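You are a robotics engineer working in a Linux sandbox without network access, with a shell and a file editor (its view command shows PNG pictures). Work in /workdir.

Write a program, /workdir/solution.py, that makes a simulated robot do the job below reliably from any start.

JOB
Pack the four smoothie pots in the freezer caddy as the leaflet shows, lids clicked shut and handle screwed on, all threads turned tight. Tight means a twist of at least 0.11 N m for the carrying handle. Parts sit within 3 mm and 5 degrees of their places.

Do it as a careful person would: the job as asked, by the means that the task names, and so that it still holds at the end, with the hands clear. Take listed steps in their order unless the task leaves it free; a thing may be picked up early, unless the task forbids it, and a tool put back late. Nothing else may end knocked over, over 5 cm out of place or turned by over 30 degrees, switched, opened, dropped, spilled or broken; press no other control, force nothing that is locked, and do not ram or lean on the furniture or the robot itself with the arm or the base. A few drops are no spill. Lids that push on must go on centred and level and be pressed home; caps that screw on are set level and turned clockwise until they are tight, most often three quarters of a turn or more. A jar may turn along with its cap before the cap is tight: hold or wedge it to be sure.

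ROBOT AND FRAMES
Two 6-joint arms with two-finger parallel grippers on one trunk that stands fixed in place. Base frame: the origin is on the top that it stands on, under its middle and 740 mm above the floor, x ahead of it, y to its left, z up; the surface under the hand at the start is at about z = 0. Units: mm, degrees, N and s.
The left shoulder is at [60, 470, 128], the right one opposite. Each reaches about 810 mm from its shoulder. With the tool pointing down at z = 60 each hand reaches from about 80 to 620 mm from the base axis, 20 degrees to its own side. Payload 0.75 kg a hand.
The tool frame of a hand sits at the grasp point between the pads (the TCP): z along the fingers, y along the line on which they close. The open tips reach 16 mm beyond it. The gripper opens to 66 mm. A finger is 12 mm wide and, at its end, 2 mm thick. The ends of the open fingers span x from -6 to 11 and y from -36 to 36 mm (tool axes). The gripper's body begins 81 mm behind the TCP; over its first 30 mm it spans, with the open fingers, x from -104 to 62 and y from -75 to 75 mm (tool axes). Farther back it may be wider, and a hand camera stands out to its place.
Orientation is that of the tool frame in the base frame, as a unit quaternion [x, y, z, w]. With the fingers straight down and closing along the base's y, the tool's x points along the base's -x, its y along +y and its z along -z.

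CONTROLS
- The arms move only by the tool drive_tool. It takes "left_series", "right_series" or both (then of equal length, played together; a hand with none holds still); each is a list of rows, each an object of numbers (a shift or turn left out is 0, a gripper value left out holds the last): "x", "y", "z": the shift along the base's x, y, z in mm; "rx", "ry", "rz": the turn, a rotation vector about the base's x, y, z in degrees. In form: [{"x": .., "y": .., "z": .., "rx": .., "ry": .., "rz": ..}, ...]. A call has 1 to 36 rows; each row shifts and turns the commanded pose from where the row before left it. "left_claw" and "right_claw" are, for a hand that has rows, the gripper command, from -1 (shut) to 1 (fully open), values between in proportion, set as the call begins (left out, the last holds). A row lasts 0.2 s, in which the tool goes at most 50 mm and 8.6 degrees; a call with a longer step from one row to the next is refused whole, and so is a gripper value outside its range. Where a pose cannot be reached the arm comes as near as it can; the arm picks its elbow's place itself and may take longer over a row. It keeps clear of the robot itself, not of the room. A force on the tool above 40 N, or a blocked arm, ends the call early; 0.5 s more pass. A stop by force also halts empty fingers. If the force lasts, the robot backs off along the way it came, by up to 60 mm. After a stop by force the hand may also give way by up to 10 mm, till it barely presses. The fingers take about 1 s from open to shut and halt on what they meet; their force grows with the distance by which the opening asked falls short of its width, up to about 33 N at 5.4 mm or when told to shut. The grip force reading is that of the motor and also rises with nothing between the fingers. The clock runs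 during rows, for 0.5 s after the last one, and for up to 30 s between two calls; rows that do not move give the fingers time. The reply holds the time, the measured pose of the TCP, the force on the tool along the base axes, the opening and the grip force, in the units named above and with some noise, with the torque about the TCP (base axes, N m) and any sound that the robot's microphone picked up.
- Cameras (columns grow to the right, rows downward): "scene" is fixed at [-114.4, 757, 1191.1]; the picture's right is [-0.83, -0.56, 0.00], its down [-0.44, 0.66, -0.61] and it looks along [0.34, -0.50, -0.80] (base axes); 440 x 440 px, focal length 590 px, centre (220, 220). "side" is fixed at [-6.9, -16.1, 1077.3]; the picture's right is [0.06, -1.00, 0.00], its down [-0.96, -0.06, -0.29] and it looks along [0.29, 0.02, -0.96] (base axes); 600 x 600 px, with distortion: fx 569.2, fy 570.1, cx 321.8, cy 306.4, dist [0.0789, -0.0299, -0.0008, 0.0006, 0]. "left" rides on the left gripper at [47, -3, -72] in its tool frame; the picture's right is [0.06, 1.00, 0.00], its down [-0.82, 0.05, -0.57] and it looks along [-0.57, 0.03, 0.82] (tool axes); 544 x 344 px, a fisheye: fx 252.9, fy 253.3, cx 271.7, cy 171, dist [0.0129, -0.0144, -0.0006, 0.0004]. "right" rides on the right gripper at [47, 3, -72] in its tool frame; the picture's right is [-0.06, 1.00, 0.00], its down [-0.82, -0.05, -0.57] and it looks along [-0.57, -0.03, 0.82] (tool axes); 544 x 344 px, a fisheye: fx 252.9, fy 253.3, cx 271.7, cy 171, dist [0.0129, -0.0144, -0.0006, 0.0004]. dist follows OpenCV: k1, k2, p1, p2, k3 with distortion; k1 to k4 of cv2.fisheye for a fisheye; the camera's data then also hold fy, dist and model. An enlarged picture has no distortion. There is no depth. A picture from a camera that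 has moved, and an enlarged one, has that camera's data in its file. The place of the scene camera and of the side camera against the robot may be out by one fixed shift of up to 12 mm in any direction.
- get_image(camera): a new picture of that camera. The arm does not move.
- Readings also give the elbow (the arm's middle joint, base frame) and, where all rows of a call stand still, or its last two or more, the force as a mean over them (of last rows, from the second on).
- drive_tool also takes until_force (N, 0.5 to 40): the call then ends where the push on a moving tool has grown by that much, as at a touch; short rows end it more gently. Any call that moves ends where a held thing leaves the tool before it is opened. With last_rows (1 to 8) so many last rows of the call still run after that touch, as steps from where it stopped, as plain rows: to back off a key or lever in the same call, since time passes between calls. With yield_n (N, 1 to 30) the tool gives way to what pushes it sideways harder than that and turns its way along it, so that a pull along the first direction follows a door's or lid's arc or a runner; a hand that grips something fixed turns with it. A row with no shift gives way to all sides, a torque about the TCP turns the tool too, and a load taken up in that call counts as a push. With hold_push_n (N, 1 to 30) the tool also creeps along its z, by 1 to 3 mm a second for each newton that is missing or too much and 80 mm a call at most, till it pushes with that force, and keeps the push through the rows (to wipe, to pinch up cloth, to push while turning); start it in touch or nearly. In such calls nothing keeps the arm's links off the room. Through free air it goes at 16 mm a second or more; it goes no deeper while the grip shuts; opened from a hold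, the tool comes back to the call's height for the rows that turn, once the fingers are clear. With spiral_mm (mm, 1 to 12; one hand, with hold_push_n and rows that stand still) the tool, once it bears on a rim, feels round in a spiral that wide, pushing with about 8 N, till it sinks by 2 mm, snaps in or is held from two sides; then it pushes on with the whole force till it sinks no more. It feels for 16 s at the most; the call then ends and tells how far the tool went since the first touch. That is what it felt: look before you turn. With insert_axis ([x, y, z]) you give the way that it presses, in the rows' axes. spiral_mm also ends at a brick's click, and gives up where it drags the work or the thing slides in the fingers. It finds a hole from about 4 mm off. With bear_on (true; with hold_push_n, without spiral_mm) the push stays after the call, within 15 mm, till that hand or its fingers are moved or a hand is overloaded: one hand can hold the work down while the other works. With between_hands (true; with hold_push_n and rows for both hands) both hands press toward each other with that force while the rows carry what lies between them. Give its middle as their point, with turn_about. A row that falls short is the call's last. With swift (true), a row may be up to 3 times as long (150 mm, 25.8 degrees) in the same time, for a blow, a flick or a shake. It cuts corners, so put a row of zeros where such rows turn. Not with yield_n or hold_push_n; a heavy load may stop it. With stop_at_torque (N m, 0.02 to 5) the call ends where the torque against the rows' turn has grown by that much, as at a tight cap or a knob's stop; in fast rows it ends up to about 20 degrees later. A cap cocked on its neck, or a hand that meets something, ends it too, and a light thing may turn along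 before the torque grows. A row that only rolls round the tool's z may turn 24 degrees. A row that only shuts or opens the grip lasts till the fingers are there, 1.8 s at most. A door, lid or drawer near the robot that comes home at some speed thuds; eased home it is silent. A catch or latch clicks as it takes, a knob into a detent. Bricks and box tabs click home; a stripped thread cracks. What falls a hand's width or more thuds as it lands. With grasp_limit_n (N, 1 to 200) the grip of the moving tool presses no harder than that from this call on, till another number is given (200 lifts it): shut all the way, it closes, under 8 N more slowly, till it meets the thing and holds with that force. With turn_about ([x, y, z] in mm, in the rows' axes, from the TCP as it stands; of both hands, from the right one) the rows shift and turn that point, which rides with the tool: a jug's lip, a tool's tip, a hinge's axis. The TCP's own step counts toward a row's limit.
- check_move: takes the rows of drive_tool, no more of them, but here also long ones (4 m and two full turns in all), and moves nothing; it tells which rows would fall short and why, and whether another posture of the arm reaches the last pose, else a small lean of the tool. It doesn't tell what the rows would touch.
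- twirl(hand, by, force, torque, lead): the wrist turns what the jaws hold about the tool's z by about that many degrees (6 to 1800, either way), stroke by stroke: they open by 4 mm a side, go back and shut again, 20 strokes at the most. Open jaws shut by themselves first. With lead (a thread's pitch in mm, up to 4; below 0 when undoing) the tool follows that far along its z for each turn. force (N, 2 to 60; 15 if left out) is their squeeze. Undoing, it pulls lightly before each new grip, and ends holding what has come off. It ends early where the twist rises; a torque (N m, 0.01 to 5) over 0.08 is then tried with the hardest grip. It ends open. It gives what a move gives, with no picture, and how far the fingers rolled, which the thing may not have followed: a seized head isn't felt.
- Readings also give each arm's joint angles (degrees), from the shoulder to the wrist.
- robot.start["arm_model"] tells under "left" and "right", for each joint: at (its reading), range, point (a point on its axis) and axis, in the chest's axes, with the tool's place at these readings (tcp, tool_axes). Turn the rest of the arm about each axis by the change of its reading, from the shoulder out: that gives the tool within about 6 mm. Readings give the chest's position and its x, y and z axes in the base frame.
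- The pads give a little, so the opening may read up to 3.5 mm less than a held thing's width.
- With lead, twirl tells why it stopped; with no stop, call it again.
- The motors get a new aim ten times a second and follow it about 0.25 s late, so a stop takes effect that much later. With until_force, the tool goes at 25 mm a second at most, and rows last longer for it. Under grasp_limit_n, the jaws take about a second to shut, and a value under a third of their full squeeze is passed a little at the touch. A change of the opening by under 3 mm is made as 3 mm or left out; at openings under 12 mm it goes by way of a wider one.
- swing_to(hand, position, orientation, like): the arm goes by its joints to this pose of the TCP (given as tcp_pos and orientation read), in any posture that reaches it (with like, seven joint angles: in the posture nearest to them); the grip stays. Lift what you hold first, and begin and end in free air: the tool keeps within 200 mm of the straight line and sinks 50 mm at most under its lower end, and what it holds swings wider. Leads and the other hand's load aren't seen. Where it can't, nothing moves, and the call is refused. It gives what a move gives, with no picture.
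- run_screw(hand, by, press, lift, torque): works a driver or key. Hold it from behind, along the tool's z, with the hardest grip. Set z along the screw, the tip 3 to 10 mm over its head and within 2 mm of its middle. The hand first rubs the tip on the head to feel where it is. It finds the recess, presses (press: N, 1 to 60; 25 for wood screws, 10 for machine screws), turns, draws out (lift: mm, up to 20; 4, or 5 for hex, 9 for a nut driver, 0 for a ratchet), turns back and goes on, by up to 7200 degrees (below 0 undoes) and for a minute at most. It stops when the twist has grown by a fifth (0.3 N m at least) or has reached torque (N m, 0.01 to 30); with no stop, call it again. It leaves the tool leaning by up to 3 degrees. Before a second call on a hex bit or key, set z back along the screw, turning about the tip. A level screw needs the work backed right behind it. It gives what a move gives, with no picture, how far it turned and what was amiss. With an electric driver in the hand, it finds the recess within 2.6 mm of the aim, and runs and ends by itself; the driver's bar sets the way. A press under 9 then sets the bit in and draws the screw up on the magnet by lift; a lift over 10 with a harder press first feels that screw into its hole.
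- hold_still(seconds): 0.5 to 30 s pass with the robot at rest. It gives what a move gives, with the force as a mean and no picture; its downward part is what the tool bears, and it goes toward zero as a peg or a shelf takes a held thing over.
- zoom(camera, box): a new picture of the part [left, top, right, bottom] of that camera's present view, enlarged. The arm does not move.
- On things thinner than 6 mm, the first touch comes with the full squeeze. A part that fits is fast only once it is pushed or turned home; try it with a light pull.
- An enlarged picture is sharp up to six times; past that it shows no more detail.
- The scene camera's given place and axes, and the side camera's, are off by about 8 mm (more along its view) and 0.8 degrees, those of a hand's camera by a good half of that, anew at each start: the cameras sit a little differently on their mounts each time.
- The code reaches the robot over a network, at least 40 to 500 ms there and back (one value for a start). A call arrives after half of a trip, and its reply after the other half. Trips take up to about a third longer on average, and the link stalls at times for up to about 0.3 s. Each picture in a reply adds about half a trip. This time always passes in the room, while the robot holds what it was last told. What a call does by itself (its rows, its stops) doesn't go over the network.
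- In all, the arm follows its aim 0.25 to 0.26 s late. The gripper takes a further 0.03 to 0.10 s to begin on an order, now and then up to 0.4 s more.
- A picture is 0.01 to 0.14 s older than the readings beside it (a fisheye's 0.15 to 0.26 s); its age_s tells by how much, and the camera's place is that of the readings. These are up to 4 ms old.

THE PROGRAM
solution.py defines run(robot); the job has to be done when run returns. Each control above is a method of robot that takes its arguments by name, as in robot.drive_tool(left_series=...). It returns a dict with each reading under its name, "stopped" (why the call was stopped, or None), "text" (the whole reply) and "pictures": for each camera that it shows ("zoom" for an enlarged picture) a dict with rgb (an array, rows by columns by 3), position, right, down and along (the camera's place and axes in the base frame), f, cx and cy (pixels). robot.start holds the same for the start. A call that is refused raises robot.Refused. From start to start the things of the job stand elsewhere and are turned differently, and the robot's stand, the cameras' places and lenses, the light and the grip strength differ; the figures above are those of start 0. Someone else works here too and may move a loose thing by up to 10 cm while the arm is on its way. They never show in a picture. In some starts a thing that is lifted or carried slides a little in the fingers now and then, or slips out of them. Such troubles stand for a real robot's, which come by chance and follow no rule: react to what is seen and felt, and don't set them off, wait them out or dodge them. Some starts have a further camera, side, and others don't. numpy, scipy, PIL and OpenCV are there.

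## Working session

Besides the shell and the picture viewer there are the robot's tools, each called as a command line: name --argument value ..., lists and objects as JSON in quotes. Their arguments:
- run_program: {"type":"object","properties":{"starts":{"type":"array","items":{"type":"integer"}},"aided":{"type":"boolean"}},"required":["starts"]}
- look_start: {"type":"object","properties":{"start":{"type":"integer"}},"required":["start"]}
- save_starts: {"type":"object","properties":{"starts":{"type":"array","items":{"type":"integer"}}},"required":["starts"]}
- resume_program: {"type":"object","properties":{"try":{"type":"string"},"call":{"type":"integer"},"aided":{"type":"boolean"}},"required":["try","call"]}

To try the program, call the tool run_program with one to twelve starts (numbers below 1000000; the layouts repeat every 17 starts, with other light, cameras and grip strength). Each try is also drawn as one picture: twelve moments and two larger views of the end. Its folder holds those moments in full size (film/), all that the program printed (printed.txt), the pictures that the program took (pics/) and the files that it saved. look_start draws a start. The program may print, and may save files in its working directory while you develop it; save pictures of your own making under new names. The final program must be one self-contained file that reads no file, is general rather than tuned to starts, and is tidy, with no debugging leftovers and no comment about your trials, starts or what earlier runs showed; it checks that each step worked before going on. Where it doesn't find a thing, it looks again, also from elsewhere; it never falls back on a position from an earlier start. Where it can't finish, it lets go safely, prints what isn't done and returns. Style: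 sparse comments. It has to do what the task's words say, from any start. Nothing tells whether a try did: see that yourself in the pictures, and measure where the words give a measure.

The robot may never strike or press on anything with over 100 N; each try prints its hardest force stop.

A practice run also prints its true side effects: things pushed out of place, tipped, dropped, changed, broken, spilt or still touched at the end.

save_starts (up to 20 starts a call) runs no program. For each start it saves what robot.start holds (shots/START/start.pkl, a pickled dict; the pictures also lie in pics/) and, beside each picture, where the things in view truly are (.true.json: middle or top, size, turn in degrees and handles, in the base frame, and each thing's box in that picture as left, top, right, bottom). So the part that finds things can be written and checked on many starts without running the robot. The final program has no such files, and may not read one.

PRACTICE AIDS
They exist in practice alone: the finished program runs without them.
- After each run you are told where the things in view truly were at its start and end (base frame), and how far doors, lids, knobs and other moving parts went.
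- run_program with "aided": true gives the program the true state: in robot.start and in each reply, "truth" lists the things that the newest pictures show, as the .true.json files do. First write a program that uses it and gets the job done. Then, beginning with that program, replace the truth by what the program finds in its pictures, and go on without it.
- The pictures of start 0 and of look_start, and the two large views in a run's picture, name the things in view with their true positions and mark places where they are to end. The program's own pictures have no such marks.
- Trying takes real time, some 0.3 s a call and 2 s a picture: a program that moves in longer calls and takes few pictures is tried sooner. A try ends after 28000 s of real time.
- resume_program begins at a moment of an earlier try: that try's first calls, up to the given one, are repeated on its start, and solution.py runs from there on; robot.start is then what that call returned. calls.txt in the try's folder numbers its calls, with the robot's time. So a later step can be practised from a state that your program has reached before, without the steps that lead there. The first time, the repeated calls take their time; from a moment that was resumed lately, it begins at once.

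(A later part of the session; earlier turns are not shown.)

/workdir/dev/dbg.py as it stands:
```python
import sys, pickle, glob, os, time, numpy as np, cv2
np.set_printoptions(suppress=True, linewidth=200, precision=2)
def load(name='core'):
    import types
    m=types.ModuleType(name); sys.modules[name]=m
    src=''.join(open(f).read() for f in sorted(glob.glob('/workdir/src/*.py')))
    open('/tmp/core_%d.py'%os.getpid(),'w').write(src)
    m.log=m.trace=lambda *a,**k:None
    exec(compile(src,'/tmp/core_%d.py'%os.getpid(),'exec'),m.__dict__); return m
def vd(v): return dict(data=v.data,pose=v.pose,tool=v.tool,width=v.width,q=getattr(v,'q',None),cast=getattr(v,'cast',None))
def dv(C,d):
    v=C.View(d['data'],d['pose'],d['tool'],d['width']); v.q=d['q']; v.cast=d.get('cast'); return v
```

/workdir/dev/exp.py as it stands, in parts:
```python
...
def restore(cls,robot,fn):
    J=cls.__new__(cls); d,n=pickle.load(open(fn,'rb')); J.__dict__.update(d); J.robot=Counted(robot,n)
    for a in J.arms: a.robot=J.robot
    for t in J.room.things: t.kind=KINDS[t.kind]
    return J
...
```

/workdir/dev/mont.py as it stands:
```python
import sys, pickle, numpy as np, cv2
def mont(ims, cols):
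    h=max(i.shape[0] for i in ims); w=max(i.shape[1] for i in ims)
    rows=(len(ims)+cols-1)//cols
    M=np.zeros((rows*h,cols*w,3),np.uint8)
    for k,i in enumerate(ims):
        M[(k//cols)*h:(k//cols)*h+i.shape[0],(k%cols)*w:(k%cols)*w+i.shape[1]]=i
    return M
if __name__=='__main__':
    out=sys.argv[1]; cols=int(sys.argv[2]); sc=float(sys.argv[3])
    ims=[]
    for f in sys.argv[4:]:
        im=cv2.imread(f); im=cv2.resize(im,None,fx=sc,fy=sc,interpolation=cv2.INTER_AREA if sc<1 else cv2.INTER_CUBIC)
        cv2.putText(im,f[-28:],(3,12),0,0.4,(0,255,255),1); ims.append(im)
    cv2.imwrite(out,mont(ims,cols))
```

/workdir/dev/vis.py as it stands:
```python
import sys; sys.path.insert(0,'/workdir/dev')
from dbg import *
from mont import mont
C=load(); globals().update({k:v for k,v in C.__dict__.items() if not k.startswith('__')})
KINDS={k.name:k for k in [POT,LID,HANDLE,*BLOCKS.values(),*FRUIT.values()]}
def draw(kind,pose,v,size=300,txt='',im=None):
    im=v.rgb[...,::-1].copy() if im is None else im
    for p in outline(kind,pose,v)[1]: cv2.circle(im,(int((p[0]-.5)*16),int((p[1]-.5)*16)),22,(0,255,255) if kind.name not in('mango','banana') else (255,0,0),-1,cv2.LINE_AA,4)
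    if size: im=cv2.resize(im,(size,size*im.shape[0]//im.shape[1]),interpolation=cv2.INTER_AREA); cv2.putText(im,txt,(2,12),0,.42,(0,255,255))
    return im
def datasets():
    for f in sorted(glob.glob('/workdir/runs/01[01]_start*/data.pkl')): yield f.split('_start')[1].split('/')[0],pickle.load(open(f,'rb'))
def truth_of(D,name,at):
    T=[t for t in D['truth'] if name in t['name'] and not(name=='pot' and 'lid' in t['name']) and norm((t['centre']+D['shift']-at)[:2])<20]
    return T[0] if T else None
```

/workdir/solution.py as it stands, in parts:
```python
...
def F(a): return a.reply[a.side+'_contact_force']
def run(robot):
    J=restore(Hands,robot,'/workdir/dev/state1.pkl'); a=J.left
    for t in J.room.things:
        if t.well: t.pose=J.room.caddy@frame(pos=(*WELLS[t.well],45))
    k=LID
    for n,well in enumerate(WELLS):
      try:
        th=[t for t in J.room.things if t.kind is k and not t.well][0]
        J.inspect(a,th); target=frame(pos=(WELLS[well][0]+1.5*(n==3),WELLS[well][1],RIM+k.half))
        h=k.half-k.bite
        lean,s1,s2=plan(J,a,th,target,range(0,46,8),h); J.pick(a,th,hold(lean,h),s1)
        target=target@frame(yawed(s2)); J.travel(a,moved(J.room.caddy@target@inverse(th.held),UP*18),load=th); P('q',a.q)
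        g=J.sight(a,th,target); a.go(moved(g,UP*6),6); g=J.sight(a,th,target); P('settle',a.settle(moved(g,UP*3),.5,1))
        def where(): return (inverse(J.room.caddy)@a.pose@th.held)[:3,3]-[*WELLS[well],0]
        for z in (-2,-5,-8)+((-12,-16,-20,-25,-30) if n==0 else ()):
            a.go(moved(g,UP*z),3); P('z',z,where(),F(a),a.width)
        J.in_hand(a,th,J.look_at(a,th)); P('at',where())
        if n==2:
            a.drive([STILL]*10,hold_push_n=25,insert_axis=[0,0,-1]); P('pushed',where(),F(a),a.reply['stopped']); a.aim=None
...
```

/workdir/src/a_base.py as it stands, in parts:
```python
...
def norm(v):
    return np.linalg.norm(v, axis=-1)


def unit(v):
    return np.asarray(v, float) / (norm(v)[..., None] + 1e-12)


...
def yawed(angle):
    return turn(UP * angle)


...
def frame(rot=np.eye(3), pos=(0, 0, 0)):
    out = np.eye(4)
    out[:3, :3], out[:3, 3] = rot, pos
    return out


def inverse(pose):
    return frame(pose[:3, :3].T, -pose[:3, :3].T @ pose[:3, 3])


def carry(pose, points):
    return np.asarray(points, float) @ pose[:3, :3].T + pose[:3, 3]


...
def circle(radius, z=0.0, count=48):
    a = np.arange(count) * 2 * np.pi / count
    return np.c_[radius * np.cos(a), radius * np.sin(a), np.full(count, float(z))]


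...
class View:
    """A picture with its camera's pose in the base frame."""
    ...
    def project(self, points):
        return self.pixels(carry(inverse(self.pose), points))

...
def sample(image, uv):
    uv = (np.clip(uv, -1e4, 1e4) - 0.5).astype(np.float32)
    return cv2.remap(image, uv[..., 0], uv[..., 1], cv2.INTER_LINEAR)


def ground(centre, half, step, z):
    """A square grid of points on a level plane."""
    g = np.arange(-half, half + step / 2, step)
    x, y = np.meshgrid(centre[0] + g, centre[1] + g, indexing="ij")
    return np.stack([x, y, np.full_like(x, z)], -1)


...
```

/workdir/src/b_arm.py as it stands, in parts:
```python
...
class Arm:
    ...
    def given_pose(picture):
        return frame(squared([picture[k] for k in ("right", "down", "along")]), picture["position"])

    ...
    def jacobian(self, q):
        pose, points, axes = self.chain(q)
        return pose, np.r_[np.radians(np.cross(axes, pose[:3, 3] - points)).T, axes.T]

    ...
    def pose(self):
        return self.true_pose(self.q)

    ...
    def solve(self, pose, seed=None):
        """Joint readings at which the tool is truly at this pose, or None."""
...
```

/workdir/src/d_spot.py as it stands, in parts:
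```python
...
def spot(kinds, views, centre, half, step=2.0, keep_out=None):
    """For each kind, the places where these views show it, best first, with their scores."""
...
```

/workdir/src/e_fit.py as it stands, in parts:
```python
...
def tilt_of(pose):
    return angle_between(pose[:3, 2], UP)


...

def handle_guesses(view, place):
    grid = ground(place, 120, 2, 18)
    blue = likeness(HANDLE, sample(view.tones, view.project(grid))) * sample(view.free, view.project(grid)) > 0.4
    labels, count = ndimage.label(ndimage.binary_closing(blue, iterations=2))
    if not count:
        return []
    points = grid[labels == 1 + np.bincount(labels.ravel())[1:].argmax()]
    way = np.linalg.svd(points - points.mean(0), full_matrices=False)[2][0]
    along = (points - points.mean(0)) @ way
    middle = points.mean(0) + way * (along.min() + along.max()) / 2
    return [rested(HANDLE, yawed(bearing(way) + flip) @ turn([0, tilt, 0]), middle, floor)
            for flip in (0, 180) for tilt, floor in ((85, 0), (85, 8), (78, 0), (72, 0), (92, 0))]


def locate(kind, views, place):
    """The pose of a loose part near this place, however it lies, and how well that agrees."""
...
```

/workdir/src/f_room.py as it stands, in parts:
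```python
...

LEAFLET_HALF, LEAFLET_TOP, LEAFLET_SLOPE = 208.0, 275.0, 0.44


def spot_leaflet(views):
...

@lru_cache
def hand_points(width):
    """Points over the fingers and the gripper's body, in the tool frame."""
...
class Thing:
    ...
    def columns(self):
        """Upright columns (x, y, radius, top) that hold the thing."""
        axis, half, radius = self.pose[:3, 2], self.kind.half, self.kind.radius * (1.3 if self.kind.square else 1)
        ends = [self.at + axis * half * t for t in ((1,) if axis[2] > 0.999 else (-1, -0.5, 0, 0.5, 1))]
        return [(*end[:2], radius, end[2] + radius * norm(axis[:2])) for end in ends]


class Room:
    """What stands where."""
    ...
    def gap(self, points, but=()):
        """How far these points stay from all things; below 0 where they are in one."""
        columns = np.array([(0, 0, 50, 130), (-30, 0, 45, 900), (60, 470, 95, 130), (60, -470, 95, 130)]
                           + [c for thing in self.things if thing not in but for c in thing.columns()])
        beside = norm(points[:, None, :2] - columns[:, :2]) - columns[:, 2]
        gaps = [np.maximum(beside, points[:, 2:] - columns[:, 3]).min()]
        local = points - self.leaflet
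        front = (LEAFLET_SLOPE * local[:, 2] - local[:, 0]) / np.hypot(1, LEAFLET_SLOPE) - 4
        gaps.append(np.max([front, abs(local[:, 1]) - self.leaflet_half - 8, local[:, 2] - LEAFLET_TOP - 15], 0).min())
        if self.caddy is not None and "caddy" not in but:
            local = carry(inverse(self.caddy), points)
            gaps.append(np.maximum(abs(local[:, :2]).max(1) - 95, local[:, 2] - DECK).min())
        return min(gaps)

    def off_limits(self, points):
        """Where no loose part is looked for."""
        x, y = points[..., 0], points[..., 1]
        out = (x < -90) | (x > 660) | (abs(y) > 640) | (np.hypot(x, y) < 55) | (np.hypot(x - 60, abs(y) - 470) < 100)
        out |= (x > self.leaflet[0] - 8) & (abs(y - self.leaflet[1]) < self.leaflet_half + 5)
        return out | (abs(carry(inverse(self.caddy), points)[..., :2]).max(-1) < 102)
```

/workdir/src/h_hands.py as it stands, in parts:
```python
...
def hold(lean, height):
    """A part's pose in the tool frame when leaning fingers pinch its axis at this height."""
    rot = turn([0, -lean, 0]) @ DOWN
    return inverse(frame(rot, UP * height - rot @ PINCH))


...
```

```bash
cd /tmp && python3 - <<'E'
import sys; sys.path.insert(0,'/workdir/dev')
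from exp import *
class R: start=None; Refused=None
J=restore(Hands,R,'/workdir/dev/state1.pkl'); a=J.left
for t in J.room.things: print(t.kind.name,t.at,t.well)
th=[t for t in J.room.things if t.kind is LID][0]
_,th.pose,_=pickle.load(open('/workdir/runs/016_start1/v/002.pkl','rb'))
print(th.pose)
for lean in (0,16):
  for spin in range(0,360,30):
    p=th.pose@frame(yawed(spin))@inverse(hold(lean,.15)); pts=carry(p,hand_points(66))
    print(lean,spin,a.solve(p),round(J.room.gap(pts,[th]),1),pts[:,2].min().round(1),carry(th.pose,LID.cloud)[:,2].min().round(1))
E
cd /workdir; python3 dev/mont.py /tmp/m.png 2 1 runs/016_start1/v/00[12].jpg
```

```text
lid [196.   375.    14.15] None
lid [340.   312.    14.15] None
lid [250.   132.    14.15] None
lid [130.   189.    14.15] None
handle [448. 381.  20.] None
spinach block [ 337.   -246.     19.05] None
carrot block [ 403.   -183.     19.05] None
raspberry block [ 262.   -327.     19.05] None
blueberry block [ 424.   -291.     19.05] None
banana [ 229. -261.   20.] None
mango [ 238.  -213.    18.8] None
strawberry [ 343. -363.   20.] None
kiwi [ 298.  -393.    17.2] None
pot [391.33  18.14  41.29] green
pot [395.68 -71.32  42.55] orange
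pot [305.45  13.6   42.97] pink
pot [309.04 -75.96  44.18] purple
[[  0.99   0.04  -0.13 197.25]
 [ -0.02   0.99   0.15 377.08]
 [  0.13  -0.15   0.98  11.47]
 [  0.     0.     0.     1.  ]]
0 0 [ 28.51 -30.19 161.07   8.34  35.28  25.46] -28.4 2.7 -0.4
0 30 [ 28.16 -30.22 161.12   8.37  35.43  55.09] -38.4 1.7 -0.4
0 60 [ 27.9  -30.35 161.22   8.48  35.6   84.75] -20.8 1.8 -0.4
0 90 [ 27.8  -30.52 161.36   8.64  35.75 114.53] -40.9 3.3 -0.4
0 120 [ 27.89 -30.71 161.5    8.81  35.84 144.49] -49.4 6.2 -0.4
0 150 None -46.5 5.3 -0.4
0 180 [  28.52  -30.93  161.63    9.     35.75 -155.03] -51.1 2.7 -0.4
0 210 [  28.88  -30.9   161.59    8.97   35.6  -124.65] -38.5 1.7 -0.4
0 240 [ 29.14 -30.77 161.48   8.85  35.43 -94.31] -20.8 1.8 -0.4
0 270 [ 29.23 -30.59 161.34   8.69  35.28 -64.1 ] -39.5 3.3 -0.4
0 300 [ 29.13 -30.4  161.2    8.52  35.19 -34.07] -26.7 6.2 -0.4
0 330 [ 28.87 -30.26 161.1    8.39  35.2   -4.23] -7.5 5.3 -0.4
16 0 [ 48.35 -40.89 169.76 -21.27  27.49  69.14] -48.8 1.4 -0.4
16 30 [ 55.5  -33.04 165.15 -26.52  35.28 109.76] -36.0 0.3 -0.4
16 60 [ 53.37 -26.36 159.88 -20.94  40.59 132.78] -21.1 1.0 -0.4
16 90 [ 46.9  -21.62 155.33 -12.37  44.4  149.36] -27.9 3.4 -0.4
16 120 [ 38.44 -18.62 152.31  -2.99  47.02 163.62] -20.8 6.8 -0.4
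16 150 None -17.6 5.9 -0.4
16 180 None -23.2 2.7 -0.4
16 210 [  11.49  -19.44  155.43   25.18   46.9  -154.52] -28.9 0.6 -0.4
16 240 [   4.88  -23.44  160.01   33.64   44.12 -137.68] -21.1 0.4 -0.4
16 270 [   2.27  -29.89  165.27   39.9    39.64 -115.17] -38.3 1.9 -0.4
16 300 [  8.2  -38.53 169.85  38.79  32.05 -78.56] -45.7 4.9 -0.4
16 330 [ 27.68 -44.52 171.74  13.09  23.12  -9.03] -26.8 4.0 -0.4
```

View /tmp/m.png

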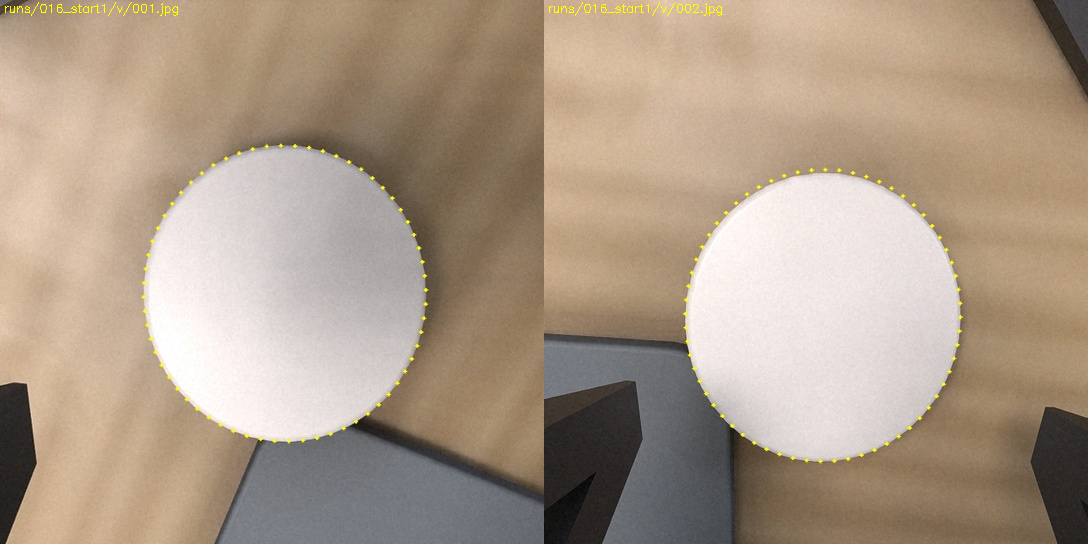

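```bash
cd /tmp && python3 - <<'E'
import sys; sys.path.insert(0,'/workdir/dev')
from vis import *
ims=[]
for st,cam,base in ((1,'scene',(60,-470)),(2,'side',(60,470)),(1,'side',(60,-470))):
    S=pickle.load(open('/workdir/shots/%d/start.pkl'%st,'rb'))
    if cam not in S['pictures']: continue
    p=S['pictures'][cam]; v=View(p,Arm.given_pose(p)); k=5
    im=cv2.resize(np.clip((p['rgb'][...,::-1]/255.)**.6*255,0,255).astype(np.uint8),None,fx=k,fy=k,interpolation=cv2.INTER_CUBIC)
    for r,z,c in ((95,0,(0,0,255)),(95,20,(0,255,255)),(50,80,(0,255,0)),(50,160,(255,0,0))):
        for q in v.project(circle(r,z,40)+[*base,0])*k: cv2.circle(im,tuple(map(int,q)),2,c,-1)
    c=(v.project(np.array([*base,40.]))*k).astype(int); im=cv2.copyMakeBorder(im,400,400,400,400,0)[c[1]:c[1]+800,c[0]:c[0]+800]; ims.append(cv2.resize(im,(560,560)))
cv2.imwrite('/tmp/m.png',mont(ims,3))
E
```

```text
(no output)
```

View /tmp/m.png

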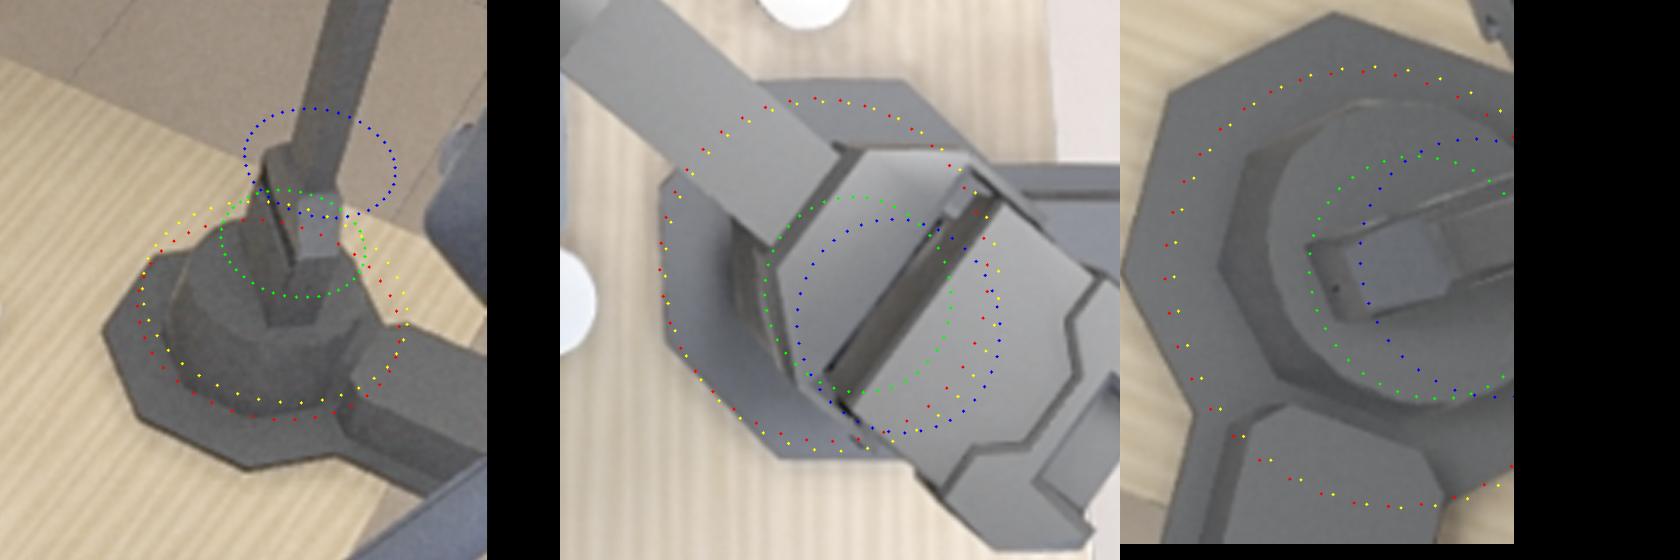

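```bash
cd /workdir && python3 - <<'E'
s=open('src/f_room.py').read()
s=s.replace("""np.array([(0, 0, 50, 130), (-30, 0, 45, 900), (60, 470, 95, 130), (60, -470, 95, 130)]
                           + [c for thing in self.things if thing not in but for c in thing.columns()])""",
"""np.array(STAND + [c for thing in self.things if thing not in but for c in thing.columns()])""")
s=s.replace("208.0, 275.0, 0.44\n","208.0, 275.0, 0.44\nSTAND = [(0, 0, 50, 130), (-30, 0, 45, 900)] + [(60, y, *size) for y in (-470, 470) for size in ((112, 6), (73, 80), (42, 160))]\n")
open('src/f_room.py','w').write(s)
s=open('solution.py').read()
s=s.replace("enumerate(WELLS)","enumerate(('pink','green','orange','purple'))").replace("range(0,46,8),h","range(-16,46,8),h")
open('solution.py','w').write(s)
E
```

```text
(no output)
```

resume_program --try "012_start1" --call 247 --aided true

```text
start 1: the program ran to its end; ended at 640 s after 164 calls; force stops 0; side effects: none; picture: runs/017_start1/film.png
truly, at the start (base frame, mm): freezer caddy middle [358.0, -32.0, 24.0], turned -88.0 degrees; freezer pot middle [460.0, 249.0, 39.0], turned 92.0 degrees; frozen spinach block middle [342.0, -249.0, 19.0], turned -4.0 degrees; banana chunk middle [237.0, -264.0, 20.0], turned -149.0 degrees; freezer pot middle [417.0, 172.0, 39.0], turned -93.0 degrees; frozen carrot block middle [408.0, -186.0, 19.0], turned -58.0 degrees; mango cube middle [245.0, -214.0, 19.0], turned -138.0 degrees; freezer pot middle [263.0, 214.0, 39.0], turned 47.0 degrees; frozen raspberry block middle [267.0, -329.0, 19.0], turned 127.0 degrees; hulled strawberry middle [350.0, -365.0, 22.0], turned -90.0 degrees; freezer pot middle [350.0, 130.0, 39.0], turned -90.0 degrees;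 frozen blueberry block middle [428.0, -291.0, 19.0], turned -76.0 degrees; kiwi chunk middle [304.0, -393.0, 17.0], turned -105.0 degrees; pot lid middle [350.0, 310.0, 14.0], turned -90.0 degrees; pot lid middle [207.0, 376.0, 10.0], turned 52.0 degrees; pot lid middle [140.0, 188.0, 6.0], turned -111.0 degrees
truly, at the end (base frame, mm): freezer caddy middle [359.0, -32.0, 24.0], turned -88.0 degrees; freezer pot middle [401.0, 13.0, 45.0], turned 130.0 degrees; frozen spinach block middle [342.0, -249.0, 19.0], turned -4.0 degrees; banana chunk middle [237.0, -264.0, 20.0], turned -149.0 degrees; freezer pot middle [404.0, -74.0, 45.0], turned -38.0 degrees; frozen carrot block middle [408.0, -186.0, 19.0], turned -58.0 degrees; mango cube middle [245.0, -214.0, 19.0], turned -138.0 degrees; freezer pot middle [312.0, 11.0, 45.0], turned 35.0 degrees; frozen raspberry block middle [267.0, -329.0, 19.0], turned 127.0 degrees; hulled strawberry middle [350.0, -365.0, 22.0], turned -90.0 degrees; freezer pot middle [316.0, -78.0, 45.0], turned -119.0 degrees; frozen blueberry block middle [428.0, -291.0, 19.0], turned -76.0 degrees; kiwi chunk middle [304.0, -393.0, 17.0], turned -105.0 degrees; pot lid middle [401.0, 13.0, 75.0], turned -119.0 degrees; pot lid middle [312.0, 11.0, 76.0], turned 10.0 degrees; pot lid middle [316.0, -78.0, 75.0], turned -165.0 degrees
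```

```bash
cd /workdir && cut -c1-220 runs/017_start1/out.txt
```

```text
 249   inspect lid 0.98 [197.09 377.35  11.58] tilt 8.3 #1
 251   inspect lid 0.74 [197.12 378.01  12.95] tilt 7.4 #2
 251 plan lid (np.float64(0.15136150550351019), 0, 340, 20)
 253   above 0.96 [ 0.79 -0.37 -1.24 -0.04  0.01 -0.14] #3
 258   gripped [ 0.33  0.13  0.18 -0.27 -0.64  0.73] w 58.5 13.2
 261 q [61.93 35.19 59.71  1.51 82.82 -3.1 ]
 262   in hand 0.89 [ 0.38  0.03  0.4   0.02 -1.19  0.05] #4
 262   caddy 231 [-0.46 -0.13 -0.49 -0.   -0.01  0.09]
 264   in hand 0.89 [-0.01  0.03 -0.01 -0.05 -0.1  -0.01] #5
 264   caddy 217 [-0.16  0.04 -0.37  0.07 -0.   -0.01]
 269 settle [ 0.31 -0.29  0.45 -0.58 -0.19 -0.79]
 270 z -2 [ 1.13  0.19 83.12] [3.3, -7.1, 1.4] 58.5
 271 z -5 [ 0.11 -0.26 77.48] [-2.9, 7.6, -4.8] 58.5
 272 z -8 [ 1.33  0.33 75.94] [4.2, -8.4, 1.5] 58.5
 273 z -12 [ 1.97  0.49 72.92] [8.0, -14.4, 7.3] 58.5
 274 z -16 [ 2.21  0.95 71.99] [9.2, -17.2, 8.8] 58.1
 275 z -20 [ 2.26  0.99 71.09] [8.6, -16.5, 12.0] 58.1
 276 z -25 [ 2.9   1.09 68.84] [2.5, -6.5, 10.3] 57.8
 277 z -30 [-0.58 -0.68 48.7 ] [-2.7, 6.6, -2.8] 53.2
 278   in hand 0.0 [ 0.  0. -0.  0. -0. -0.] #6
 278 at [-0.58 -0.68 48.7 ]
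 283 rest 0.4443993594488868 [-47.63 -46.15  46.78] 5.462990512045122 #7
 286    truth pot lid [ 0.51  0.35 76.  ] tilt 0 [70.0, 82.0] yaw 10.0 caddy ([358.0, -32.0, 24.0], -88.0)
 288   inspect lid 0.99 [340.06 312.12  15.26] tilt 0.5 #8
 290   inspect lid 0.9 [340.01 312.39  15.94] tilt 0.5 #9
 290 plan lid (np.float64(0.8372077933045461), 8, 340, 40)
 292   above 0.98 [ 0.57  0.03 -0.74 -0.03 -0.01  0.13] #10
 297   gripped [ 0.13 -0.48  0.66 -0.24 -0.39 -0.03] w 58.9 12.9
 300 q [53.84 38.86 53.36  1.02 77.08  9.3 ]
 301   in hand 0.88 [ 0.51  0.05  1.12  0.07 -0.6   0.04] #11
 301   caddy 124 [ 0.34  0.04 -0.06 -0.18  0.11 -0.06]
 303   in hand 0.91 [-0.05  0.05  0.17 -0.05 -0.54  0.05] #12
 303   caddy 118 [-0.    0.27 -0.1  -0.17  0.07  0.02]
 306 settle [-0.15 -0.32  0.99 -0.01  0.13  0.07]
 307 z -2 [-0.03 -0.13 78.5 ] [5.3, -6.7, 0.1] 58.5
 308 z -5 [ 0.28 -0.2  78.04] [10.6, -15.2, 2.6] 58.5
 309 z -8 [ 0.89  0.65 76.07] [3.4, -5.5, 1.3] 58.5
 310   in hand 0.0 [ 0.  0. -0.  0.  0. -0.] #13
 310 at [ 0.89  0.65 76.07]
 315 rest 0.9246372829866789 [-43.24  43.99  77.  ] 0.6748601877432039 #14
 319 tip 84 [-0.42  0.07 83.4 ] [2.0, -2.0, -1.3]
 320 tip 78 [ 0.38 -0.79 82.73] [-3.2, 4.8, -0.1]
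 321 tip 72 [ 1.4  -1.37 82.7 ] [11.6, -14.3, 13.5]
 322    text drive_tool ['heard: snap']
 322 tip 66 [ 1.06 -0.78 81.46] [1.1, -0.8, 13.0]
 323 tip 60 [ 1.09 -0.71 81.41] [-14.3, 19.7, 7.4]
 324 tip 54 [ 1.53 -1.05 81.39] [-9.6, 12.2, 15.0]
 327 rest 0.9037749715378814 [-43.38  43.81  75.09] 0.6520091205137376 #15
 329    truth pot lid [-0.85 -0.02 75.  ] tilt 0 [69.0, 81.0] yaw -119.0 caddy ([359.0, -32.0, 24.0], -88.0)
 331   inspect lid 0.99 [251.17 131.64  14.09] tilt 0.1 #16
 333   inspect lid 0.89 [251.31 131.64  14.96] tilt 1.1 #17
 333 plan lid (np.float64(3.934525331696894), 24, 0, 20)
 335   above 0.96 [ 0.1  -0.43 -0.4  -0.03 -0.09  0.11] #18
 342   gripped [ 0.26  0.22  0.74  0.65 -0.25  0.45] w 58.9 12.8
 346 q [ 56.21  45.4   45.21   7.7   63.61 -10.7 ]
 347   in hand 0.87 [ 0.25  0.12  0.59  0.15 -0.1  -0.06] #19
 347   caddy 111 [ 0.33 -0.11 -0.17  0.29  0.25 -0.08]
 349   in hand 0.82 [-0.04  0.03  0.13  0.08 -0.14 -0.01] #20
 349   caddy 110 [ 0.16 -0.22 -0.02  0.25  0.3  -0.06]
 352 settle [ 0.13  0.33 -0.21 -0.06 -0.07  0.17]
 353 z -2 [ 0.17 -0.02 82.44] [-6.9, 11.9, -4.6] 58.9
 354 z -5 [ 0.46  0.09 76.77] [-2.3, 3.9, -3.4] 58.9
 355 z -8 [ 1.36  0.79 76.33] [2.4, -3.6, -0.2] 58.9
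 356   in hand 0.53 [ 0.01 -0.01 -0.16 -0.03 -0.17  0.04] #21
 356 at [ 1.3   0.75 76.47]
 357 pushed [ 4.58  2.11 41.85] [-3.5, 7.5, 7.4] None
 363 rest 0.4385851387581905 [48.96 46.07 36.71] 2.7730900597598445 #22
 366    truth pot lid [-11.22  89.51  75.  ] tilt 0 [69.0, 81.0] yaw -119.0 caddy ([359.0, -32.0, 24.0], -88.0)
 368   inspect lid 0.9 [131.4  188.12   5.75] tilt 0.4 #23
 370   inspect lid 0.82 [131.6  187.87   6.59] tilt 0.5 #24
 370 plan lid (np.float64(2.242758982805009), 16, 340, 20)
 372   above 0.96 [-0.34 -0.48 -0.37 -0.03 -0.08  0.05] #25
 380   gripped [ 0.37 -0.12  0.02 -0.17 -0.09 -0.22] w 58.5 12.1
 383 q [65.2 41.2 50.3  2.4 69.4  0.5]
 384   in hand 0.91 [-0.17  0.09  0.54 -0.13 -0.22  0.04] #26
 384   caddy 131 [ 0.26 -0.88 -0.52  0.14 -0.05  0.11]
 386   in hand 0.9 [-0.02  0.01  0.11 -0.18 -0.07  0.1 ] #27
 386   caddy 119 [ 0.06 -0.16 -0.89  0.06 -0.04  0.01]
 388 settle [ 0.45 -0.03 -0.41 -0.04  0.07  0.01]
 389 z -2 [ 1.36  0.24 78.65] [4.0, -8.9, 1.2] 58.5
 390 z -5 [ 1.53  0.39 75.4 ] [7.3, -13.7, 2.8] 58.5
 391 z -8 [ 1.6   0.7  74.32] [6.3, -13.6, 4.7] 58.5
 392   in hand 0.52 [ 0.02 -0.07 -0.63  0.05  0.91 -0.03] #28
 392 at [ 1.44  0.57 74.91]
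 397 rest 0.9261408283291384 [ 44.46 -43.92  75.9 ] 0.4188494864891646 #29
 401 tip 84 [-0.03  0.32 83.23] [0.5, 0.8, -2.0]
 402 tip 78 [ 0.53 -0.94 83.23] [0.7, -2.5, 3.6]
 403 tip 72 [ 0.86 -1.29 83.07] [6.6, -15.4, 12.3]
 404    text drive_tool ['heard: snap']
 404 tip 66 [ 0.71 -0.95 81.94] [-7.1, 14.9, 4.4]
 405 tip 60 [ 1.07 -1.13 81.94] [-1.5, 2.5, 14.9]
 406 tip 54 [ 1.25 -1.54 81.98] [-7.6, 16.4, 13.9]
 409 rest 0.9463261929240054 [ 44.36 -44.33  74.72] 0.35708764845211166 #30
 411    truth pot lid [-1.12  1.33 75.  ] tilt 0 [69.0, 81.0] yaw -165.0 caddy ([359.0, -32.0, 24.0], -88.0)
 411 saved state2.pkl at call 411
```

```bash
cd /tmp && python3 - <<'E'
import sys,json; sys.path.insert(0,'/workdir/dev')
from vis import *
S=pickle.load(open('/workdir/shots/1/start.pkl','rb'))
class R: start=S
for side,f in (('left','017_start1'),('right','014_start1')):
    a=Arm(R,side)
    A=np.array([list(map(float,l.split()[1:])) for l in open('/workdir/runs/%s/trace.txt'%f) if l[0]==side[0]])
    b,g,aim,q,h=[A[:,6*i:6*i+6] for i in range(5)]; F=A[:,30:33]
    X=[];Y=[]
    for i in range(len(A)):
        am=aim[i] if f.startswith('014') else g[i]+a.lag(g[i],0)
        r=am-q[i]-a.lag(q[i],0); p,J=a.jacobian(q[i]); Jr=np.r_[np.degrees(J[:3])/1000,J[3:]]
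        M=np.linalg.inv(Jr.T)[:3]; X.append(np.c_[M*r,M]); Y.append(-F[i])
    X=np.concatenate(X);Y=np.concatenate(Y); k=np.linalg.lstsq(X,Y,rcond=None)[0]; print(side,'Nm/deg',k[:6].round(3),'bias',k[6:],'rms',(X@k-Y).std(),Y.std())
for s in range(17):
    T=json.load(open('/workdir/shots/%d/pics/000_scene.true.json'%s)); T=T if isinstance(T,list) else T['things']
    c=[t for t in T if 'caddy' in t['name']][0]['centre']; print(s,c[:2],[round(np.hypot(c[0]-60,c[1]-y)) for y in (470,-470)],end='; ')
print()
for n,D in datasets(): print(n,D.keys()); break
E
grep -n "drive_tool\|zoom" /workdir/runs/017_start1/calls.txt | wc -l; cat /workdir/dev/tspot.py
```

```text
left Nm/deg [ 0.85  1.23  1.54 -1.98 -4.13 -0.2 ] bias [ 2.14 -0.43  0.46 -1.26  0.47 -2.1 ] rms 6.503864284997061 7.403786007646616
right Nm/deg [ 0.93  1.97  2.94  3.36 -2.98 -0.64] bias [ 1.42 -1.84 -0.7  -0.16 -0.88 -1.22] rms 5.210156515010455 9.139947714165935
0 [251.0, 6.0] [502, 513]; 1 [358.0, -32.0] [584, 530]; 2 [322.0, 50.0] [495, 582]; 3 [348.0, 46.0] [513, 591]; 4 [348.0, 15.0] [538, 564]; 5 [209.0, 8.0] [485, 501]; 6 [354.0, -44.0] [592, 518]; 7 [374.0, -49.0] [607, 525]; 8 [378.0, 63.0] [517, 621]; 9 [208.0, 11.0] [482, 503]; 10 [359.0, 59.0] [508, 608]; 11 [372.0, -41.0] [599, 530]; 12 [368.0, 58.0] [514, 611]; 13 [351.0, -44.0] [591, 516]; 14 [355.0, 6.0] [550, 560]; 15 [296.0, 1.0] [525, 527]; 16 [344.0, 53.0] [505, 595]; 
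13 dict_keys(['caddy', 'truth', 'shift', 'survey', 'close', 'leaflet'])
379
import sys; sys.path.insert(0,'/workdir/dev')
from dbg import *
C=load(); globals().update({k:v for k,v in C.__dict__.items() if not k.startswith('__')})
def casts(D):
    ref={}
    for side in('left','right'):
        c=[]
        for s,d in D['cal']:
            if s!=side: continue
            v=dv(C,d); pts=carry(D['caddy'],np.r_[circle(16,DECK,16),block([-70,70],[0],[DECK]),block([0],[-70,70],[DECK])])[None]
            uv=v.project(pts); ok=sample(v.free(),uv)[0]>.99; c+=list(sample(v.rgb,uv)[0][ok])
        ref[side]=np.median(chroma(np.array(c)),0)-DECK_TINT
    return ref
if __name__=='__main__':
  for n in sys.argv[1:]:
    D=pickle.load(open(f'dev/sv{n}.pkl','rb')); ref=casts(D); views=[]
    for s,d in D['survey']:
        v=dv(C,d); v.cast=ref[s]; views.append(v)
    true_c=[t for t in D['truth'] if 'caddy' in t['name']][0]; sh=D['caddy'][:2,3]-true_c['centre'][:2]
    ko=lambda g:(abs(carry(inverse(D['caddy']),g)[...,:2]).max(-1)<100)|(norm(g[...,:2])<60)|(abs(g[...,1])>620)|(g[...,0]<-90)|(g[...,0]>640)
    t0=time.time(); F=spot([POT,LID,HANDLE,*BLOCKS.values(),*FRUIT.values()],views,(280,0),630,2.,ko); print('start',n,round(time.time()-t0,1))
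    for k,c in F.items():
        T=[np.array(t['centre'][:2])+sh for t in D['truth'] if (k.name in t['name'] and not(k is POT and 'lid' in t['name']))]
        m=5 if k in(POT,LID) else 2; s=''
        for p,sc in c[:m]:
            e=min([norm(p-t) for t in T]+[999]); s+=' %.2f'%sc+('(%.0f)'%e if e<15 else '[%d,%d]'%tuple(p))
        print('  %-9s'%k.name[:9],s,end='\n' if k in(POT,LID,HANDLE) or k.name[:4] in('blue','kiwi') else '')
```

```bash
cd /tmp && cat /workdir/dev/tfit.py; python3 - <<'E'
import sys,json; sys.path.insert(0,'/workdir/dev')
from vis import *
ims=[]
for n,D in datasets():
    for c in D['close']:
        if c[0] in('banana','kiwi'):
            for d in c[2]: ims.append(cv2.resize(d['data']['rgb'][...,::-1],(200,200),interpolation=cv2.INTER_AREA))
print([(type(x)) for x in c])
cv2.imwrite('/tmp/m.png',mont(ims,8))
E
```

```text
from vis import *
ims=[]
for n,D in datasets():
    s=''
    for name,at,vs in D['close']:
        if not vs: continue
        k=KINDS[name]; vs=[dv(C,d) for d in vs]; t=truth_of(D,name,at); t0=time.time()
        at=at+np.random.RandomState(1).normal(0,2,3)
        p1,s1=locate(k,vs[:1],at); t1=time.time()-t0; p2,s2=locate(k,vs,at)
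        tl=tilt_of
        bad=t is not None and abs(tl(p2)-t['tilt'])>2.5 or s2<.6 or norm(p1[:3,3]-p2[:3,3])>2 or abs(tl(p1)-tl(p2))>4
        if bad:
            print(n,'%-9s'%name[:9],'score %.2f %.2f'%(s1,s2),'tilt %.1f %.1f'%(tl(p1),tl(p2)),t and t['tilt'],'d1',p1[:3,3]-p2[:3,3],'z',t and round(p2[2,3]-t['centre'][2],1),'%.1fs'%t1)
            ims+=[draw(k,p2,v,230,n+name) for v in vs]
        s+=' %s %.2f/%.2f'%(name[:3],s1,s2)
    print(n,s)
cv2.imwrite('/workdir/dev/m1.png',mont(ims[:48],8))
[<class 'str'>, <class 'numpy.ndarray'>, <class 'list'>]
```

View /tmp/m.png

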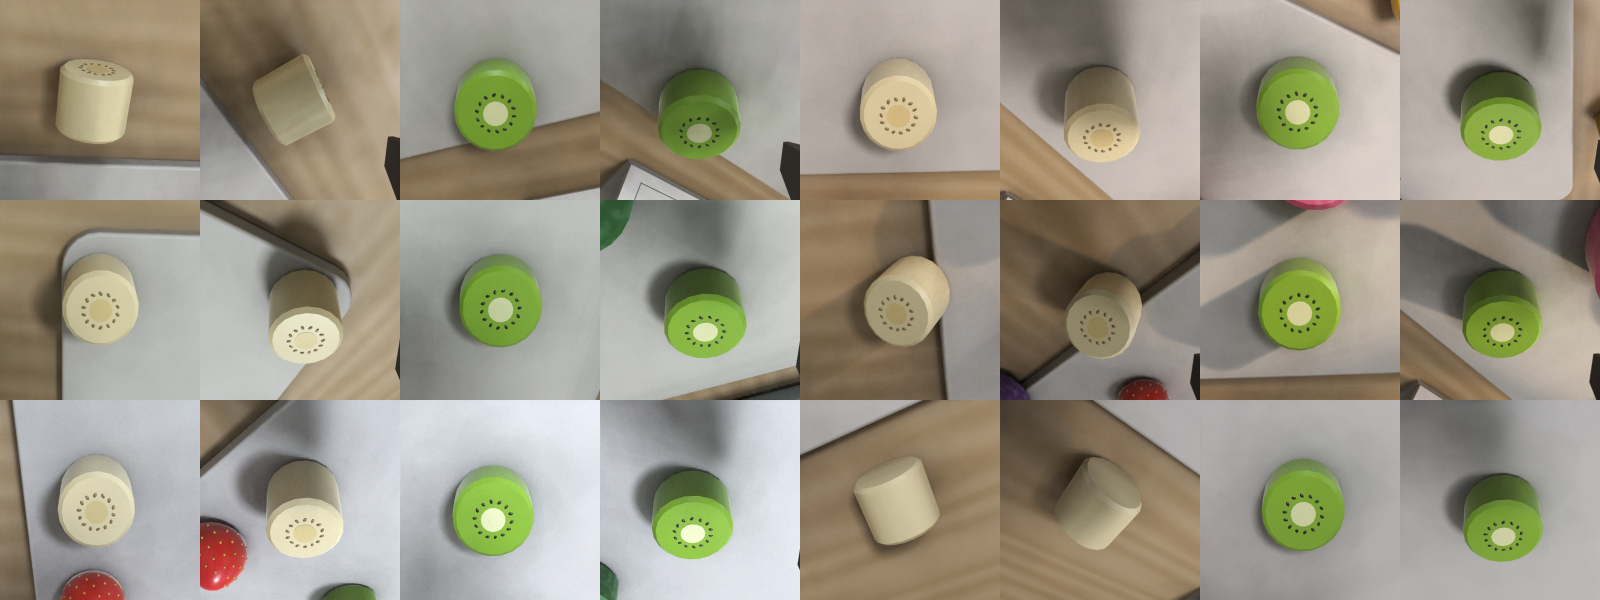

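```bash
cd /workdir && python3 - <<'E'
s=open('src/e_fit.py').read()
s=s.replace('''def handle_guesses(''','''def seeded_end(kind, views, pose):
    """1 or -1 for the end of a slice that has the ring of seeds; 0 if neither end shows."""
    facing, end, view = max(((end * pose[:3, 2] @ unit(view.pose[:3, 3] - pose[:3, 3] - end * kind.half * pose[:3, 2]), end, view)
                             for view in views for end in (1, -1)), key=lambda item: item[0])
    if facing < 0.25:
        return 0
    rings = np.array([circle(radius, end * kind.half, 180) for radius in np.arange(5.5, 9, 0.25)])
    grey = sample(view.rgb[..., 1].astype(np.float32), view.project(carry(pose, rings))).min(0)
    specks = grey < 0.85 * ndimage.grey_closing(grey, 15, mode="wrap")
    return end if specks.mean() > 0.1 else -end


def handle_guesses(''')
open('src/e_fit.py','w').write(s)
s=open('src/f_room.py').read()
s=s.replace('''@lru_cache
def hand_points''','''def bare_top(views):
    """A map of where the wooden top shows, free of the tray and the board."""
    grid = ground(MIDDLE, SPAN, CELL, 0)
    warmth = np.zeros(grid.shape[:2], np.float32)
    for view in views:
        uv = view.project(grid)
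        tone = cv2.blur(sample(view.tones, uv), (2, 2))
        near = (norm(grid[..., :2] - view.pose[:2, 3]) < 1.2 * view.pose[2, 3]) & (sample(view.free, uv) > 0.99)
        warmth = np.maximum(warmth, near * np.minimum(tone[..., 0], -tone[..., 1]))
    return ndimage.binary_opening(warmth > 0.55 * np.median(warmth[warmth > 0.08]), iterations=2)


@lru_cache
def hand_points''')
s=s.replace("STAND = [","MIDDLE, SPAN, CELL = np.array([280.0, 0.0]), 630.0, 2.5\nSTAND = [")
open('src/f_room.py','w').write(s)
E
cat > dev/t1.py <<'E'
import sys; sys.path.insert(0,'/workdir/dev')
from vis import *
from multiprocessing import Pool
def job(a):
    n,D=a; o=''
    views=[dv(C,d) for d in D['survey']]
    t0=time.time(); B=bare_top(views); t1=time.time()-t0
    room=Room(); room.caddy=D['caddy']; room.leaflet=D['leaflet']; room.leaflet_half=208
    t0=time.time(); F=spot([LID,HANDLE,*BLOCKS.values(),*FRUIT.values()],views,MIDDLE,SPAN,3.,room.off_limits); t2=time.time()-t0
    known=[(p,k.radius+20) for k,c in F.items() for p,s in c[:4 if k is LID else 1]]
    def ko(g): return room.off_limits(g)|np.any([norm(g[...,:2]-p)<r for p,r in known],0)
    t0=time.time(); c=spot([POT],views,MIDDLE,SPAN,2.,ko)[POT]; t3=time.time()-t0
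    T=[np.array(t['centre'][:2])+D['shift'][:2] for t in D['truth'] if t['name']=='freezer pot']
    o+='%s %.1f %.1f %.1f npots %d'%(n,t1,t2,t3,len(T))
    for p,sc in c:
        e=min([norm(p-t) for t in T]+[999]); o+=' %.2f'%sc+('(%.0f)'%e if e<15 else '[%d,%d]'%tuple(p))
    o+=' handle %s'%F[HANDLE][0][0]
    for name,at,vs in D['close']:
        if name in('banana','kiwi') and vs:
            vs=[dv(C,d) for d in vs]; p,s=locate(KINDS[name],vs,at); o+=' | %s tilt %.0f seeds %s'%(name,tilt_of(p),[seeded_end(KINDS[name],v,p) for v in (vs[:1],vs[1:],vs)])
    return o,np.dstack([B[::-1,::-1].astype(np.uint8)*200]*3)[60:420]
R=Pool(6).map(job,list(datasets()))
for o,_ in R: print(o)
cv2.imwrite('/tmp/m.png',mont([r[1] for r in R],3))
E
nproc; python3 dev/t1.py
```

```text
2
13 2.1 30.2 16.0 npots 4 1.26(2) 1.23(1) 1.13(1) 1.13(2) 0.53[324,162] 0.51[434,-366] 0.50[136,216] handle [253. 318.] | banana tilt 91 seeds [-1, 0, -1] | kiwi tilt 0 seeds [1, 1, 1]
9 2.6 26.9 17.8 npots 4 1.36(3) 1.16(4) 1.09(4) 0.85(3) 0.76[124,116] 0.49[166,-218] 0.48[292,316] handle [244. 297.] | banana tilt 0 seeds [1, 1, 1] | kiwi tilt 0 seeds [1, 1, 1]
15 2.6 28.8 20.7 npots 4 1.32(2) 1.16(1) 0.91(8) 0.67(6) 0.48[210,-148] 0.48[180,-546] 0.42[396,-104] handle [448. 366.] | banana tilt 1 seeds [1, 1, 1] | kiwi tilt 1 seeds [1, 1, 1]
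16 2.5 29.8 19.9 npots 4 1.28(4) 1.17(2) 1.17(2) 0.69(6) 0.57[342,-206] 0.54[424,-124] 0.51[548,282] handle [445. 447.] | banana tilt 22 seeds [1, 1, 1] | kiwi tilt 0 seeds [1, 1, 1]
19 2.7 29.7 20.3 npots 4 1.27(4) 1.24(2) 1.19(2) 0.83(3) 0.52[450,-136] 0.51[438,374] 0.46[314,358] handle [619. 513.] | banana tilt 0 seeds [1, 1, 1] | kiwi tilt 0 seeds [1, 1, 1]
6 2.7 29.1 18.1 npots 4 1.19(5) 1.17(6) 1.16(6) 0.90[120,108] 0.86(6) 0.54[302,544] 0.47[160,224] handle [403. 345.] | banana tilt 90 seeds [1, 1, 1] | kiwi tilt 0 seeds [1, 1, 1]
```

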